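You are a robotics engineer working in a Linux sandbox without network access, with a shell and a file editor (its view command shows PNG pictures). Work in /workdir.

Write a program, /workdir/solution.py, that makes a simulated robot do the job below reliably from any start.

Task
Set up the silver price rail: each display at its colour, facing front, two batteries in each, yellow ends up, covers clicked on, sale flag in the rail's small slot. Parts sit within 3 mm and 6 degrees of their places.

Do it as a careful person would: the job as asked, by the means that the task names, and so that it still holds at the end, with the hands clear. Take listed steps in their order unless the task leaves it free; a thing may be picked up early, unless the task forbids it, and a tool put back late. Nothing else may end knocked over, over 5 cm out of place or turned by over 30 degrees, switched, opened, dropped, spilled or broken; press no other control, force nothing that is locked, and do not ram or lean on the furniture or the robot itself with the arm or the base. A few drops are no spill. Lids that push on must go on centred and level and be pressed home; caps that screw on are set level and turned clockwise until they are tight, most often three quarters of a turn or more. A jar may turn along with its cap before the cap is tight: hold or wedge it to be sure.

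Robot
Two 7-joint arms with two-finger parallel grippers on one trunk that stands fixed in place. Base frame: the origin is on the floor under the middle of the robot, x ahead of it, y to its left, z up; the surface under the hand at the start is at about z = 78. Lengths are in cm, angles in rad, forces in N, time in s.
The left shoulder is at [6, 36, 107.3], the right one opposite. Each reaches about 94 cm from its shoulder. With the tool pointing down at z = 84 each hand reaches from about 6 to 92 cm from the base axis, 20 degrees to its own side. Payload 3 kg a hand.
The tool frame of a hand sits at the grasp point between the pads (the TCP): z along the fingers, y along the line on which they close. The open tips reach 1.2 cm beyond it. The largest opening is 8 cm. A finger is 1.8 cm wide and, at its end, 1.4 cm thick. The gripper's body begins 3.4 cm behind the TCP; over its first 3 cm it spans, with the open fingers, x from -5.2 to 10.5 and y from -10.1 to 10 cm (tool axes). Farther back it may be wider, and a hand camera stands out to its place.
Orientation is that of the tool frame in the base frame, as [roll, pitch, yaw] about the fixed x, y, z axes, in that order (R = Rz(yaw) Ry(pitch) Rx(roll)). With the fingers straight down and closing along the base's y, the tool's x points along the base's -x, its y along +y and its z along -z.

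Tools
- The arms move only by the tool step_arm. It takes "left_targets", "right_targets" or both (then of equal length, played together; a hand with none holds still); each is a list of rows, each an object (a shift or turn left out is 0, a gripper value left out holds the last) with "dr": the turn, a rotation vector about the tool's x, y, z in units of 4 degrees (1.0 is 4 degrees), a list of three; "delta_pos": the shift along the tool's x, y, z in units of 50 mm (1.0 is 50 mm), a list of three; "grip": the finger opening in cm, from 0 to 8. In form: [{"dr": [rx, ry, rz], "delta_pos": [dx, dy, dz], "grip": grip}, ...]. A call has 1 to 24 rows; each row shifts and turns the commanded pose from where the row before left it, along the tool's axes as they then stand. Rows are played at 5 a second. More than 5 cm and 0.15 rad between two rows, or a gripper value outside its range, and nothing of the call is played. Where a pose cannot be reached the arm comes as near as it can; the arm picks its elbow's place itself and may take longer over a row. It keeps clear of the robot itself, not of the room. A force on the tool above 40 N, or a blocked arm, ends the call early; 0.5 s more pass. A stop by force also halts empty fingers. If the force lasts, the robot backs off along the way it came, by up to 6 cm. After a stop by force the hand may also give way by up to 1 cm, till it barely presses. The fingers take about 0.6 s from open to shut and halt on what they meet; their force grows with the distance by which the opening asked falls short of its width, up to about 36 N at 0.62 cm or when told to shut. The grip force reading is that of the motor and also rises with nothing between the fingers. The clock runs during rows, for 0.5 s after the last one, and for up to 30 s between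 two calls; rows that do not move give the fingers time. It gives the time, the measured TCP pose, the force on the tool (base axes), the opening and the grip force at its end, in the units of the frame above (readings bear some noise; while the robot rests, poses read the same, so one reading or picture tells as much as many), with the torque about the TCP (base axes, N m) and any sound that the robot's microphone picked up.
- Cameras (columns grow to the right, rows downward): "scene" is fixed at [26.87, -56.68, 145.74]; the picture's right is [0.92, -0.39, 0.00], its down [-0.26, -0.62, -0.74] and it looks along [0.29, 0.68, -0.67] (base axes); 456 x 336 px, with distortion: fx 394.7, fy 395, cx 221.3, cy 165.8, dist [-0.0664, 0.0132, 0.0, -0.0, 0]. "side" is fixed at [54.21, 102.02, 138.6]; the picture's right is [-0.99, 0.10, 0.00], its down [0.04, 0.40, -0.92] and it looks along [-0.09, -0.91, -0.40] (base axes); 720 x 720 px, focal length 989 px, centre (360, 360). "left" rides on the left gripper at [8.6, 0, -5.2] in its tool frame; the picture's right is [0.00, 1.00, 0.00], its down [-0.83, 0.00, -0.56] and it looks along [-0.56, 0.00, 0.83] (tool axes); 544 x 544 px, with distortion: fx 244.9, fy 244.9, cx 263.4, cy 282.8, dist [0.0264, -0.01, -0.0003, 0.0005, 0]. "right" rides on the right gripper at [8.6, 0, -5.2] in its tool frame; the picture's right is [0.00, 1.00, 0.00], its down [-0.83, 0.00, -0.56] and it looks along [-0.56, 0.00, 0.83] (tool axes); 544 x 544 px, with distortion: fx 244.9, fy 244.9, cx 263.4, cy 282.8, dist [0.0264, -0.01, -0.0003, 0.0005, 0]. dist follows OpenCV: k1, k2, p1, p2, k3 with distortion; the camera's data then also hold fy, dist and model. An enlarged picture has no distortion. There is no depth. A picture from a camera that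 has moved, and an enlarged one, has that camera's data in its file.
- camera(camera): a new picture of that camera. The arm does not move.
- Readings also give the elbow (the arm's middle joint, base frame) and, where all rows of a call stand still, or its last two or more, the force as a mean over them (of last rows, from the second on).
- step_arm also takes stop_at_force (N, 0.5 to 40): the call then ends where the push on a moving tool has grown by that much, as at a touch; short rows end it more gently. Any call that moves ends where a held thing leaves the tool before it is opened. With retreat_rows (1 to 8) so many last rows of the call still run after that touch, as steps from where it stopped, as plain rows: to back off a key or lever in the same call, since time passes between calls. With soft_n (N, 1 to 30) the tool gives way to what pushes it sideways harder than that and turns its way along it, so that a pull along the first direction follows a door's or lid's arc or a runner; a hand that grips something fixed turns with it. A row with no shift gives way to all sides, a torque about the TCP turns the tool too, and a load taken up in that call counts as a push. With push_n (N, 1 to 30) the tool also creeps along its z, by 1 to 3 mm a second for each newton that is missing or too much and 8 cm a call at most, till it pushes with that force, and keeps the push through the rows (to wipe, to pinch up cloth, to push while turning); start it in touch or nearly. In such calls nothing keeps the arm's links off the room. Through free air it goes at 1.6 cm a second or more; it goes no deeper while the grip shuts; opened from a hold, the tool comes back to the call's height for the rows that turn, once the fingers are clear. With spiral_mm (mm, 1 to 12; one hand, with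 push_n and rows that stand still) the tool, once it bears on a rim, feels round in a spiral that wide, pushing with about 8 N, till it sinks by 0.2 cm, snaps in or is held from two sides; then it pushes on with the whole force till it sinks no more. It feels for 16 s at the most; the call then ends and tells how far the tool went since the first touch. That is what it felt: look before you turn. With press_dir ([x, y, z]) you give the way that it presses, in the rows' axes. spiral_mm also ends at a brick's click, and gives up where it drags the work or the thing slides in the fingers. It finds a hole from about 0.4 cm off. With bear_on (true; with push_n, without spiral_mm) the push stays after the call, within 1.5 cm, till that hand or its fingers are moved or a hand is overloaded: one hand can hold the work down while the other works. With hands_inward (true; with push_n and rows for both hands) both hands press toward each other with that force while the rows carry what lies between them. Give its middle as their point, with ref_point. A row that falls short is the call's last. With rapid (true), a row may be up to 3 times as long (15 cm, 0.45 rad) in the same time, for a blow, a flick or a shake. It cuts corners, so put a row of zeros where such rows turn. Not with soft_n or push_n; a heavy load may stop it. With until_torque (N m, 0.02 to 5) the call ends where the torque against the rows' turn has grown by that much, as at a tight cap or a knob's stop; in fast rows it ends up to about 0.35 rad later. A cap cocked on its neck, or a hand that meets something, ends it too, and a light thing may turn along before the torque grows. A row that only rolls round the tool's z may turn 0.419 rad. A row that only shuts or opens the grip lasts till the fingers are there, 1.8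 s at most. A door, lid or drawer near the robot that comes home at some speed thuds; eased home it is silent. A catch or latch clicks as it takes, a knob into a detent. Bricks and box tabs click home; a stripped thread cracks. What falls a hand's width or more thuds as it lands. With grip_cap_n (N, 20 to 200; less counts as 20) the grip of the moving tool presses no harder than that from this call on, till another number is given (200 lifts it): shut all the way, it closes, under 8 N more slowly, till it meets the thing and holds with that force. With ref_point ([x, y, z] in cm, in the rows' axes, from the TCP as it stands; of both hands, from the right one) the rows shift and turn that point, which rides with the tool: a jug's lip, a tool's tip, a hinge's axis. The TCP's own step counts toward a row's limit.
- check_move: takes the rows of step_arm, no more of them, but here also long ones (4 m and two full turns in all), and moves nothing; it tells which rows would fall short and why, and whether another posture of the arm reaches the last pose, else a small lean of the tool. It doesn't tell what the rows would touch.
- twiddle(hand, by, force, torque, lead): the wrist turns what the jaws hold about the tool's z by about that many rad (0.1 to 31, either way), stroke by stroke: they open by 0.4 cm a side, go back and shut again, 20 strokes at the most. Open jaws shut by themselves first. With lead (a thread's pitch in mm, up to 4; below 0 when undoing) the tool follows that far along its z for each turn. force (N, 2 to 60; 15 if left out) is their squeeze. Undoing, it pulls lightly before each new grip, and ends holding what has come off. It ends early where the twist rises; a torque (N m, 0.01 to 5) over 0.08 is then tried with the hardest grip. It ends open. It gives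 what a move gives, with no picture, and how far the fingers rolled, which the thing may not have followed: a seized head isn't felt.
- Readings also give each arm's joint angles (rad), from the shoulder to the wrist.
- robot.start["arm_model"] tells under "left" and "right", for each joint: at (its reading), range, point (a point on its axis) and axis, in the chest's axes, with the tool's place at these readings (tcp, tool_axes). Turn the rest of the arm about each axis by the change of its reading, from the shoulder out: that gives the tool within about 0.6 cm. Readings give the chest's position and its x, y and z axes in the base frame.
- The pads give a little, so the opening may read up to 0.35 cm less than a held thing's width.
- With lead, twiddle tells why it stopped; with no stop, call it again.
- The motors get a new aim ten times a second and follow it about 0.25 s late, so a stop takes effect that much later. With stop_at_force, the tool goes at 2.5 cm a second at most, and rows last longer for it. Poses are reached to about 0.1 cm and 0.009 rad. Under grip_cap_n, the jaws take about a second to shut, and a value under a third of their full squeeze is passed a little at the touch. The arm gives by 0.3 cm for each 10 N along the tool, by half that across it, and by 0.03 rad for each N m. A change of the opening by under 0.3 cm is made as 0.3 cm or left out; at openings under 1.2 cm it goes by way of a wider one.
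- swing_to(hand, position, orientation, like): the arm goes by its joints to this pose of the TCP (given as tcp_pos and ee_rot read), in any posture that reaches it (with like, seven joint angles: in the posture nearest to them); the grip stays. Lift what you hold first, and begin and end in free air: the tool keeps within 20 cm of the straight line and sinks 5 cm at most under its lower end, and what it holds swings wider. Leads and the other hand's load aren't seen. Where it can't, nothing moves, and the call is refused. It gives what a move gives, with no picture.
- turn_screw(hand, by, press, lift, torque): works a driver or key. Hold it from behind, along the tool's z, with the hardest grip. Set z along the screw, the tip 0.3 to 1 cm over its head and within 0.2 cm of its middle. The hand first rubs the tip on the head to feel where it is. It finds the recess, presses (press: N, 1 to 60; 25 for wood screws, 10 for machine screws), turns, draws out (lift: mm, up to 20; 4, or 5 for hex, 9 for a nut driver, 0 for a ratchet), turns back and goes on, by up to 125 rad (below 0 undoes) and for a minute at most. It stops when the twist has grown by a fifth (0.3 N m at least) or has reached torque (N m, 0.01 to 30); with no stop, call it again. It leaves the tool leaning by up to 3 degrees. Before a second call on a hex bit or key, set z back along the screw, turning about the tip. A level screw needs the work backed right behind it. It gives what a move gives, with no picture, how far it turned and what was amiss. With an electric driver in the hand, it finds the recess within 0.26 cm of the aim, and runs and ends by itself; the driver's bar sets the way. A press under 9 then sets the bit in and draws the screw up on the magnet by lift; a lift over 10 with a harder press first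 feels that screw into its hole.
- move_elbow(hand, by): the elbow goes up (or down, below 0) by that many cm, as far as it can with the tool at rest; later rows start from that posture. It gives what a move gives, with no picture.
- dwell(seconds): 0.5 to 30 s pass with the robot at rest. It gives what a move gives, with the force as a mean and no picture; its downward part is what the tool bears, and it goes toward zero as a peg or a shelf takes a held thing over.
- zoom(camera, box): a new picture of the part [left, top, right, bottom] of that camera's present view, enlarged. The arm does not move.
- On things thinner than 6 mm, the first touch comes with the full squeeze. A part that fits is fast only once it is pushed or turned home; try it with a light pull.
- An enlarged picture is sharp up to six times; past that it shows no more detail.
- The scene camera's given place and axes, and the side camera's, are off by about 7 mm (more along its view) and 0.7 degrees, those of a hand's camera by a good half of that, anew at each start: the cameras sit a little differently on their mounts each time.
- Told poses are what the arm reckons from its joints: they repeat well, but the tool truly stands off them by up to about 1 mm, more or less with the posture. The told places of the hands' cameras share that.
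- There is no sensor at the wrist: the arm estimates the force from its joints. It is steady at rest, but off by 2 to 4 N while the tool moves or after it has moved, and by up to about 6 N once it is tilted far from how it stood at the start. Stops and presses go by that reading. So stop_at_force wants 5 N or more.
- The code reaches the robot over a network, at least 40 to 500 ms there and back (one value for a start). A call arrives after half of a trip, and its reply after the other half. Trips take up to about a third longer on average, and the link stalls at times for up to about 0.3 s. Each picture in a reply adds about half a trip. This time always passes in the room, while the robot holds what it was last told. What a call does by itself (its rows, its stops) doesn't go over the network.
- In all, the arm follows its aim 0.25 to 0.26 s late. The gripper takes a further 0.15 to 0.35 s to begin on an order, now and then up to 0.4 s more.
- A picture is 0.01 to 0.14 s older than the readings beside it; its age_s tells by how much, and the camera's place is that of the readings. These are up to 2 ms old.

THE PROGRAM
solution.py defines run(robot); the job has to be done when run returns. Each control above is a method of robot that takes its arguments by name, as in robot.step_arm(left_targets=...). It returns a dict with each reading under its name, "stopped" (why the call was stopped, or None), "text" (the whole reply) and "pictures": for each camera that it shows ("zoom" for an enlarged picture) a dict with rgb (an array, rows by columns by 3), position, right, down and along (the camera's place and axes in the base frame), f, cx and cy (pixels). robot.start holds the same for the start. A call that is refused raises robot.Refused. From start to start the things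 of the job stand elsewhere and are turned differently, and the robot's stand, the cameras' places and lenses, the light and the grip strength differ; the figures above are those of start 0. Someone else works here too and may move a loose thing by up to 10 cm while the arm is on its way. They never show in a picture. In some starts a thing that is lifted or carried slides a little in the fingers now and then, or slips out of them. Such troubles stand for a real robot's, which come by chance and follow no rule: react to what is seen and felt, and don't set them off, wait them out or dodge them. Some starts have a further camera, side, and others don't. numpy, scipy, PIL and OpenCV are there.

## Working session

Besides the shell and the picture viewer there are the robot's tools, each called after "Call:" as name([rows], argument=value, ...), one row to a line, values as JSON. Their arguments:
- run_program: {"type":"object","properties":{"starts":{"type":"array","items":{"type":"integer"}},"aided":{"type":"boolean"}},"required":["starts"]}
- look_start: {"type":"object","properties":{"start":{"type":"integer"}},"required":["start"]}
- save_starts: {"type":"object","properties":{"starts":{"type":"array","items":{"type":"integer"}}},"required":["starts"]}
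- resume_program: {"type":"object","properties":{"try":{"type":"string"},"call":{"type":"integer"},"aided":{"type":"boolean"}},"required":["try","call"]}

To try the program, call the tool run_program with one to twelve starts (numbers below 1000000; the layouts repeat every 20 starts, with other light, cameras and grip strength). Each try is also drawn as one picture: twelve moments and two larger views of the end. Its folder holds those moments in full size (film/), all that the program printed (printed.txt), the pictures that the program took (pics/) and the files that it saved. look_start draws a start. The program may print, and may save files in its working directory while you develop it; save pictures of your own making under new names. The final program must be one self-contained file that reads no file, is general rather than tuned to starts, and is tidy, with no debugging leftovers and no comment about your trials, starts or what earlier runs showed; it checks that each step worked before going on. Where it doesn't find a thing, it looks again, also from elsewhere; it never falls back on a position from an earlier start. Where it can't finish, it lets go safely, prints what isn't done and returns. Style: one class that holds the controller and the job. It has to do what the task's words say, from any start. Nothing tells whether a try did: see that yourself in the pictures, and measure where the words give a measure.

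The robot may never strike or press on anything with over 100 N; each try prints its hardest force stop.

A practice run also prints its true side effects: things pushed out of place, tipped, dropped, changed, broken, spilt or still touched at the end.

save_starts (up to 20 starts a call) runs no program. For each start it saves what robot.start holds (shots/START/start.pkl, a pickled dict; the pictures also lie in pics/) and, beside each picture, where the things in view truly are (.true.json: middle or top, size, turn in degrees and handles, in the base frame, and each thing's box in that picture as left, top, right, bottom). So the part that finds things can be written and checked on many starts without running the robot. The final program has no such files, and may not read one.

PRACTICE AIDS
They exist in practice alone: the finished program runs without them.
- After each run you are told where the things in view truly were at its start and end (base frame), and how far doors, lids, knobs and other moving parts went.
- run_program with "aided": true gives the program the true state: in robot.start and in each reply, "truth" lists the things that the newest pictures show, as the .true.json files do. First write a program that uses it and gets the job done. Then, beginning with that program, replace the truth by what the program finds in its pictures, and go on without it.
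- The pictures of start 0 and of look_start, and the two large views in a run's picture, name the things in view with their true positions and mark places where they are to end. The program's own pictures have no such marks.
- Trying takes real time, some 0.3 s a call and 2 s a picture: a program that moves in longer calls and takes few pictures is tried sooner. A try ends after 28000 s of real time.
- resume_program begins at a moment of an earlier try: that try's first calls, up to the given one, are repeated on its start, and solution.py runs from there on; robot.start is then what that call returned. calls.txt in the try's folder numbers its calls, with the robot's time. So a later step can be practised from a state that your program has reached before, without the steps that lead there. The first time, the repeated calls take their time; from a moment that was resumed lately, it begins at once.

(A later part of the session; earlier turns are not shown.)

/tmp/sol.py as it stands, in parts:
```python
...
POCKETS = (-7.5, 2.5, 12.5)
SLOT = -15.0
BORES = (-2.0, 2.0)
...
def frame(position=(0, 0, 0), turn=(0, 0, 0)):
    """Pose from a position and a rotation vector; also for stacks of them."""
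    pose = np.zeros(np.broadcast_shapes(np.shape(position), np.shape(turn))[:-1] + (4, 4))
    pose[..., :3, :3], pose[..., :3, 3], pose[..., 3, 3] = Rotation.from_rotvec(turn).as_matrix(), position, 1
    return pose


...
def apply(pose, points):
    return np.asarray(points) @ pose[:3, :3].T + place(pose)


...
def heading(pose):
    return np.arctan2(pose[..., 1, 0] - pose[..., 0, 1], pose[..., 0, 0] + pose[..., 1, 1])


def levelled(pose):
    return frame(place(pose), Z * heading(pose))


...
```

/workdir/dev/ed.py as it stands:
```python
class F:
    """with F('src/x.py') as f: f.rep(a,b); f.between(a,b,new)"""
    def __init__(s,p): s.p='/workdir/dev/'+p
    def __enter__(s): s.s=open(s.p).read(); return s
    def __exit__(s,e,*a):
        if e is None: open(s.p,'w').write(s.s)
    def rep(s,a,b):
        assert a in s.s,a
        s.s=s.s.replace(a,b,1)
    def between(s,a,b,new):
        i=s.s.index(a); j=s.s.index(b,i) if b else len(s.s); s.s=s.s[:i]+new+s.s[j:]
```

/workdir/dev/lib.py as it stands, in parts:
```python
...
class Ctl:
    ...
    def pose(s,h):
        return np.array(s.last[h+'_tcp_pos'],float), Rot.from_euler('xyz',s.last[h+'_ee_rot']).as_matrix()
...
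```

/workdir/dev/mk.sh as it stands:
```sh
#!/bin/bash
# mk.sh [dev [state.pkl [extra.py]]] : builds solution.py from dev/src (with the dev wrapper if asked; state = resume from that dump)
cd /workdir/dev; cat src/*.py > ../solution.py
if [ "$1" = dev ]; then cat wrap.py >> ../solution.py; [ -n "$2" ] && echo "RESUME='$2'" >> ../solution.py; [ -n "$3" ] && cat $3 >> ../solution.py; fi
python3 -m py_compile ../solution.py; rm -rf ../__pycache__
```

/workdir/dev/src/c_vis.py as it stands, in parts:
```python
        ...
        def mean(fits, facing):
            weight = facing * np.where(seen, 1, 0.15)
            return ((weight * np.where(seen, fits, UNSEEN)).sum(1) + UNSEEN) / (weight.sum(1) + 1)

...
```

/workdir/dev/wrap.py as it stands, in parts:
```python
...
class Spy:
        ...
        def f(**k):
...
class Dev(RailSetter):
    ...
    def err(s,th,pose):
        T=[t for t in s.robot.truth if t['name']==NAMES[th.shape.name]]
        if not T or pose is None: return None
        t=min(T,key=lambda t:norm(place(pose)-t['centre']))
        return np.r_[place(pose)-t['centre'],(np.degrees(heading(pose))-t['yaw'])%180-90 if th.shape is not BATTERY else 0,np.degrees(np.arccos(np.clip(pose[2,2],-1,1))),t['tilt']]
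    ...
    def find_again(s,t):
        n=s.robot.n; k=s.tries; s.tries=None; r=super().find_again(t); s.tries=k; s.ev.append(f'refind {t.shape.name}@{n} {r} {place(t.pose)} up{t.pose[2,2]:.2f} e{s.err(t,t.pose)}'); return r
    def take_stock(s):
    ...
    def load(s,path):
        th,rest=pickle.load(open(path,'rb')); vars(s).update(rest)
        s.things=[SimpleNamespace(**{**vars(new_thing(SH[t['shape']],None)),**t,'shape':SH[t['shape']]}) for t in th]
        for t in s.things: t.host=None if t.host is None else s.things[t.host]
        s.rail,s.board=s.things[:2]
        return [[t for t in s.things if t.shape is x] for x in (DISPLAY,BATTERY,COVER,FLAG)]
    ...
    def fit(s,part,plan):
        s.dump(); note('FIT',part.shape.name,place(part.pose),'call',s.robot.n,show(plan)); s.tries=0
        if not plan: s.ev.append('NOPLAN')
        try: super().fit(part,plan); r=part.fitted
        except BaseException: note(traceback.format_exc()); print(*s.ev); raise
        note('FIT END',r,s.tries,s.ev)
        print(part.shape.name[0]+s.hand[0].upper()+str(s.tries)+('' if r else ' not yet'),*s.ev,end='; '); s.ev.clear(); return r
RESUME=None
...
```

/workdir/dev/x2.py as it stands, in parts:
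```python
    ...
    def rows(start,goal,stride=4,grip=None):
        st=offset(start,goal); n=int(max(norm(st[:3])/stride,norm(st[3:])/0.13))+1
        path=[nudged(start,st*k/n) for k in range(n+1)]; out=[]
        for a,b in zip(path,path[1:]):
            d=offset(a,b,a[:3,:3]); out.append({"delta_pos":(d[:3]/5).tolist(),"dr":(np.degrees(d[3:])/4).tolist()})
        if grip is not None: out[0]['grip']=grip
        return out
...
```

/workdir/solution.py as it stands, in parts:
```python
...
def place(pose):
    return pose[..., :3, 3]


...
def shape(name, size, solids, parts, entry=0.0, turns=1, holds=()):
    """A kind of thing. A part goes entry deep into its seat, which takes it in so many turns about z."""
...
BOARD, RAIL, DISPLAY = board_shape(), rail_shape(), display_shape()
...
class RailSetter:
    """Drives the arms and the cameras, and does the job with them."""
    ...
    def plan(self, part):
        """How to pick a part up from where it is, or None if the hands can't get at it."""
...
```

View /workdir/runs/049_start142/film.png

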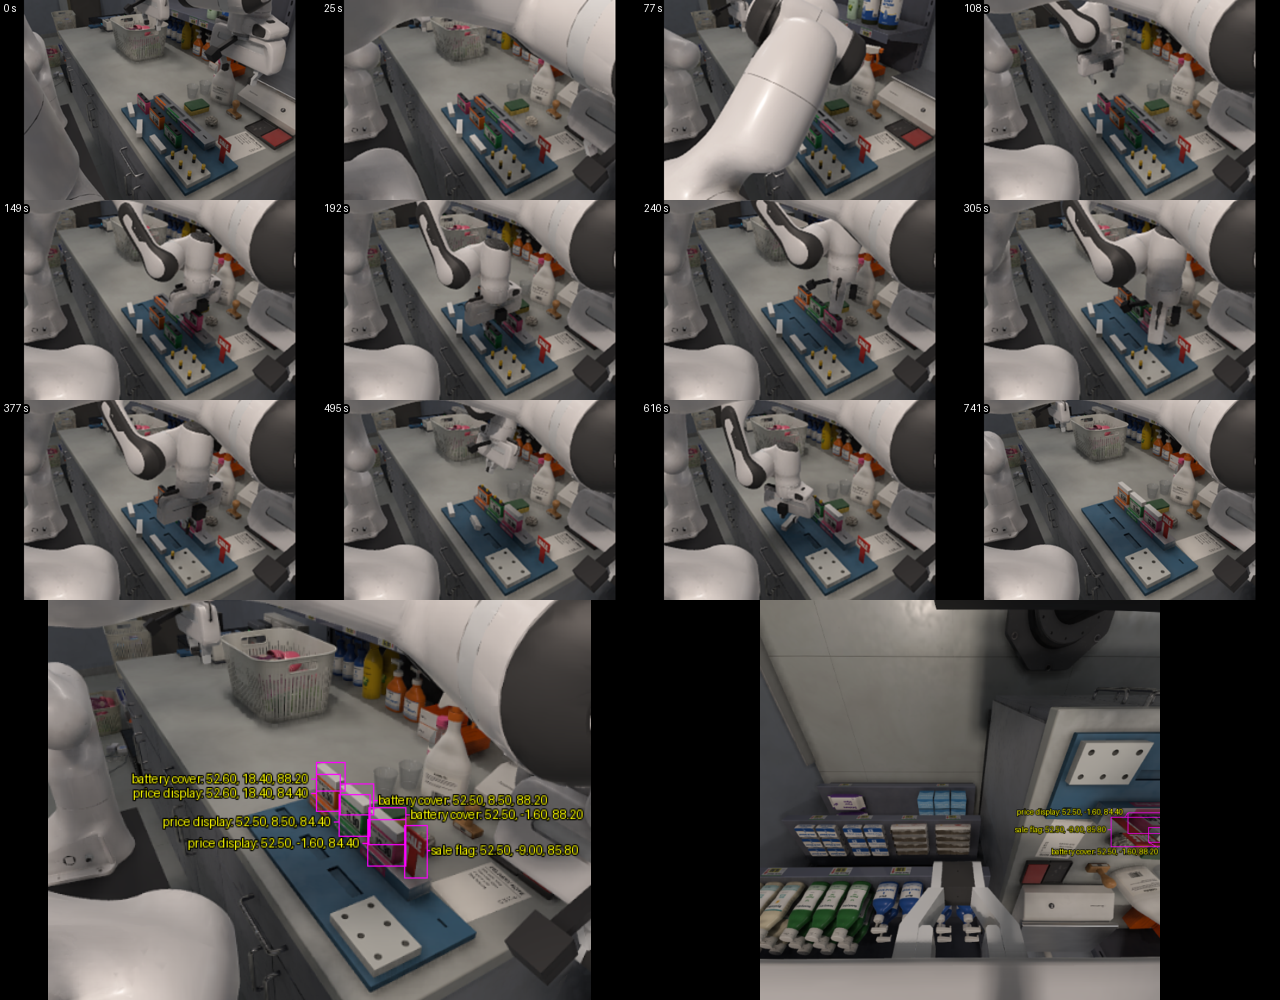

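```bash
cd /workdir/dev; cat > c8.py <<'E'
# where a part that has just gone into its seat is measured, against its seat as measured (tool axes, mm)
from off import *
import glob
for batch in sys.argv[1:]:
    out={}
    for d in sorted(glob.glob(f'/workdir/runs/{batch}_*')):
        V,M,W=pickle.load(open(d+'/log.pkl','rb'))[:3]; row=[]
        for a,b in zip(M,M[1:]):
            if a['held'] and not b['held'] and a['thing'][0]==b['thing'][0] and a['pose'] is not None:
                name=a['thing'][1]; T=a['things']
                if name in('display','sale flag'): seats=[apply(levelled(T[0][3]),(0,y,0)) for y in POCKETS+(SLOT,)]
                else: seats=[apply(levelled(frame(apply(t[3],(0,0,3.4)))@frame(turn=Z*heading(t[3]))),(0,y,0)) for t in T if t[1]=='display' for y in (BORES if name=='battery' else (0,))]
                size={'display':6.8,'battery':4.44,'cover':2,'sale flag':10.8}[name]
                foot=apply(a['pose'],(0,0,-size/2 if name!='battery' else 1))
                s=min(seats,key=lambda s:norm((s-foot)[:2])); e=(foot-s)*(1,1,0)@V[a['views'][0]]['tool'][:3,:3]*10
                out.setdefault(name,[]).append(e[:2]); 
                if name=='cover': row.append('%.1f'%e[0])
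        print(d[-3:],*row,end=' | ')
    print()
    for k,x in out.items(): x=np.array(x); print(batch,k,len(x),'mean',x.mean(0),'sd',x.std(0),'max',abs(x).max(0))
E
python3 c8.py 047 048 049
```

```text
100 | 101 -0.2 -0.1 0.2 | 102 0.0 -0.3 -0.2 | 103 -0.6 0.2 -0.5 | 104 -0.3 -0.5 -0.5 | 105 -0.1 -0.3 -0.3 | 106 -0.6 0.3 -0.0 | 107 -0.3 0.3 -0.3 | 108 -0.1 -0.4 -0.4 | 109 -0.5 -0.2 0.3 | t18 -0.0 -0.6 0.5 | t19 -0.3 -0.2 -0.1 | 
047 display 33 mean [-0.02 -0.  ] sd [0.28 0.22] max [0.65 0.43]
047 battery 66 mean [-0.03 -0.03] sd [0.39 0.36] max [0.83 0.86]
047 cover 33 mean [-0.18  0.17] sd [0.28 0.41] max [0.61 0.91]
047 sale flag 11 mean [-0.8   0.07] sd [0.33 0.22] max [1.37 0.48]
110 0.0 0.3 0.9 | 111 -0.8 -0.3 0.3 | 112 -0.2 -0.5 -0.2 | 113 -0.4 -0.1 0.1 | 114 | 115 0.1 -0.2 0.1 | 116 -0.2 -0.1 -0.9 | 117 -0.3 -1.0 -0.0 | 120 | 123 -0.0 -0.3 | 126 -0.6 -0.1 0.2 | 129 -0.2 0.1 -0.3 | 
048 display 34 mean [ 0.03 -0.05] sd [0.31 0.32] max [0.63 0.69]
048 battery 60 mean [ 0.04 -0.05] sd [0.36 0.35] max [0.81 0.79]
048 cover 29 mean [-0.15  0.19] sd [0.37 0.42] max [0.96 1.08]
048 sale flag 9 mean [-0.9  -0.06] sd [0.21 0.34] max [1.29 0.75]
130 -0.2 -0.2 0.5 | 131 0.3 -0.6 0.2 | 132 -0.6 -0.3 -0.7 | 133 -0.1 -1.1 0.4 | 134 -1.0 0.8 -0.5 | 135 -0.3 0.1 -0.4 | 136 -0.6 -0.5 0.0 | 137 -0.4 0.5 -0.2 | 140 -0.4 -0.6 0.4 | 141 -0.7 -0.5 -0.0 | 142 -0.4 -0.4 -0.5 | 143 -0.6 -0.9 -0.3 | 
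049 display 36 mean [0.1  0.01] sd [0.35 0.3 ] max [0.86 0.58]
049 battery 72 mean [ 0.03 -0.02] sd [0.5  0.39] max [2.41 0.88]
049 cover 36 mean [-0.27  0.27] sd [0.43 0.24] max [1.11 0.76]
049 sale flag 12 mean [-1.  -0.1] sd [0.3  0.24] max [1.47 0.45]
```

```bash
cd /workdir/dev; cat h.py; for d in ../runs/04[789]_*; do grep -B1 "left the tool" $d/log.txt | cut -c1-60 | paste - - ; done
```

```text
# harness: drops the next waiting part of a kind somewhere, then lets the program recover it
def drop(s,part,xy,yaw,tilt,height):
    while not s.pick(part,s.plan(part)): s.rise(); assert s.find_again(part)
    tool=tool_pose((0,0,0),yaw*SIDES[s.hand],tilt); pose=tool@part.in_tool
    spot=apply(s.rail.pose,(*xy,0)); tool[:3,3]=np.r_[spot[:2],height+abs(pose[2,:3])@part.shape.size/2]-place(pose)
    while s.clearance(tool,3+part.width,part)<0.3 or gap_between(s.solids(part,tool@part.in_tool),s.obstacles(part))<0.05: tool=raised(tool,0.2)
    s.travel(tool); s.feel(tool); s.held=None; s.grip(part.width+3); s.rise()
def lay(s,part,xy,yaw,roll=0):
    """stands a battery somewhere, tips it over toward yaw with the fingers"""
    while not s.pick(part,s.plan(part)): s.rise(); assert s.find_again(part)
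    spot=apply(s.rail.pose,(*xy,0)); spot[2]=place(s.board.pose)[2]-0.2
    best=None
    for flip in (0,np.pi):
      for lean in (0.6,0.5,0.4):
        way=np.array([np.cos(yaw),np.sin(yaw),0]); tool=frame(turn=np.cross(Z,way)*lean)@tool_pose((0,0,0),yaw+flip); pose=tool@part.in_tool
        tool[:3,3]=spot+Z*(0.15+abs(pose[2,:3])@part.shape.size/2)-way*1.0-place(pose)
        while s.clearance(tool,2+part.width,part)<0.2: tool=raised(tool,0.2)
        c=place(tool)[2]+0.2*strain(s.hand,tool)-3*lean
        if best is None or c<best[0]: best=c,tool
    tool=best[1]; s.travel(tool); s.feel(tool); s.held=None; s.grip(part.width+2); s.rise()
def scenario(s,stages):
    for kind,*args in DROPS:
        waiting=[p for p in stages[kind] if not p.fitted]
        part=min(waiting,key=lambda p:(lambda q:q.hold['cost']+10*q.passes if q else 99)(s.plan(p)))
        (drop if len(args)==4 else lay)(s,part,*args); print('\nDROP',kind,args[0],end=': '); note('DROP',kind,args[0],s.robot.n)
        if not s.find_again(part): print('LOST',*s.ev); return
        for _ in range(4):
            if not part.fitted:
                plan=s.plan(part); print(show(plan),end=' '); s.fit(part,plan)
Dev.assemble=scenario
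  step 160 l 1 [48.05, -5.58, 83.11] F [1.2, -0.6, 0.2] w 1.	  step 161 l 8 [48.05, -5.64, 88.1] F [-0.9, -1.5, -0.5] w 0
  step 32 l 1 [58.45, 25.37, 83.31] F [0.1, -0.2, -0.6] w 2.	  step 33 l 8 [58.45, 25.36, 87.47] F [-0.1, 0.0, -0.2] w 0.
  step 156 l 1 [43.06, -5.54, 83.17] F [1.0, -0.2, -0.1] w 1	  step 157 l 8 [43.17, -5.5, 92.29] F [1.0, 1.0, -0.8] w 0.0
  step 240 r 1 [44.06, 1.7, 81.06] F [0.6, 1.0, -0.9] w 2.14	  step 241 r 8 [44.07, 1.77, 89.4] F [0.5, 0.4, 0.1] w 0.0 q
  step 116 r 1 [43.02, -20.09, 83.19] F [-1.5, 0.6, 1.1] w 1	  step 117 r 8 [43.02, -20.05, 92.78] F [-0.4, 0.1, 1.3] w 0
  step 134 r 1 [62.92, -15.52, 83.11] F [-1.9, -2.4, -0.5] w	  step 135 r 8 [62.87, -15.51, 89.03] F [-1.3, -1.1, 0.6] w 
--	  step 297 l 8 [57.45, 20.53, 92.15] F [0.4, 0.1, -0.7] w 2.
  step 298 l 9 [61.01, 20.04, 92.15] F [-1.3, 1.4, 1.1] w 0.	
  step 76 r 1 [53.34, -7.26, 84.62] F [0.2, 0.5, 1.7] w 2.12	  step 77 r 8 [53.27, -7.26, 90.43] F [-1.7, 0.8, -0.1] w 0.
--	  step 201 r 8 [52.92, -15.99, 93.81] F [-0.3, -0.5, -0.7] w
  step 202 r 21 [56.01, -3.48, 93.87] F [-0.6, -0.6, -0.6] w	
  step 30 r 1 [43.49, 20.59, 83.31] F [-1.1, 1.6, -0.3] w 2.	  step 31 r 8 [43.47, 20.55, 88.75] F [-0.3, 1.8, -0.4] w 0.
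--	  step 263 l 8 [35.8, 8.62, 92.12] F [2.1, -0.9, 0.2] w 2.13
  step 264 l 10 [44.53, 8.48, 92.11] F [-0.3, -1.2, 0.9] w 0	--
  step 355 l 1 [51.21, -18.62, 88.33] F [1.4, -0.4, 2.4] w 5	  step 356 l 9 [51.2, -18.6, 97.66] F [-0.2, -1.6, -2.2] w 4
```

```bash
cd /workdir/dev; cat > stress.py <<'E'

# harness: lets parts fall at a random point of the lift or the carry
CHANCE={'display':0.5,'battery':0.4,'cover':0.6,'sale flag':1.0}
def pick(s,part,plan):
    if not hasattr(s,'dice'): s.dice=np.random.default_rng(int(abs(s.robot.start['pictures']['left']['rgb'].astype(float).sum())))
    s.left=None
    if not getattr(part,'seen',False) and s.dice.random()<CHANCE[part.shape.name]: s.left=s.dice.uniform(6,21)
    part.seen=True
    return RailSetter.pick(s,part,plan)
def play(s,rows,**o):
    if s.held and getattr(s,'left',None) is not None:
        way=np.cumsum([5*norm(r.get('delta_pos',0)) for r in rows])
        if way[-1]>s.left:
            k=int(np.argmax(way>s.left)); s.left=None; rows=[dict(r) for r in rows[:k+1]]; rows[max(0,k-2)]['grip']=s.held.width+0.5
            RailSetter.play(s,rows[:24]); RailSetter.play(s,[{'grip':0}]); s.ev.append(f'DROP@{s.robot.n} {place(inv(s.rail.pose)@s.tool).round(0)}'); return False
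        s.left-=way[-1]
    return RailSetter.play(s,rows,**o)
def line_up(s,*a):
    s.left=None; s.tries+=1; return RailSetter.line_up(s,*a)
def assemble(s,stages):
    for parts in stages:
        while waiting := [p for p in parts if not p.fitted]:
            plans=[s.plan(p) for p in waiting]
            best=np.argmin([100*q.passes+q.hold['cost'] if q else 1000+p.tries for p,q in zip(waiting,plans)]); part=waiting[best]
            try:
                if part.tries==8: raise RuntimeError('8 tries')
                s.fit(part,plans[best])
            except RuntimeError as e:
                print('\nGAVE UP',part.shape.name,e); s.ev.clear()
                if part.shape is DISPLAY: raise
                parts.remove(part); s.things=[t for t in s.things if t is not part or part.tries==8]
Dev.pick,Dev.play,Dev.assemble,Dev.line_up=pick,play,assemble,line_up
E
python3 - <<'E'
from ed import F
with F('wrap.py') as f:
    f.rep('''s.ev.append(f'refind {t.shape.name}@{n} {r} {place(t.pose)} up{t.pose[2,2]:.2f} e{s.err(t,t.pose)}')''','''e=s.err(t,t.pose); s.ev.append(f'refind@{n} {r and place(inv(s.rail.pose)@t.pose).round(1)} up{t.pose[2,2]:.1f}'+(f' ERR{e}' if r and e is not None and (norm(e[:3])>0.5 or abs(e[4]-e[5])>8) else ''))''')
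    f.rep('''print(part.shape.name[0]+s.hand[0].upper()+str(s.tries)+('' if r else ' not yet'),*s.ev,end='; ')''','''print(part.shape.name[0]+s.hand[0].upper()+str(s.tries)+('' if r else '-'),*[e for e in s.ev if e[:5] not in ('heard','swing')],end='; ')''')
E
./mk.sh dev "" stress.py; tail -3 ../solution.py
```

```text
                if part.shape is DISPLAY: raise
                parts.remove(part); s.things=[t for t in s.things if t is not part or part.tries==8]
Dev.pick,Dev.play,Dev.assemble,Dev.line_up=pick,play,assemble,line_up
```

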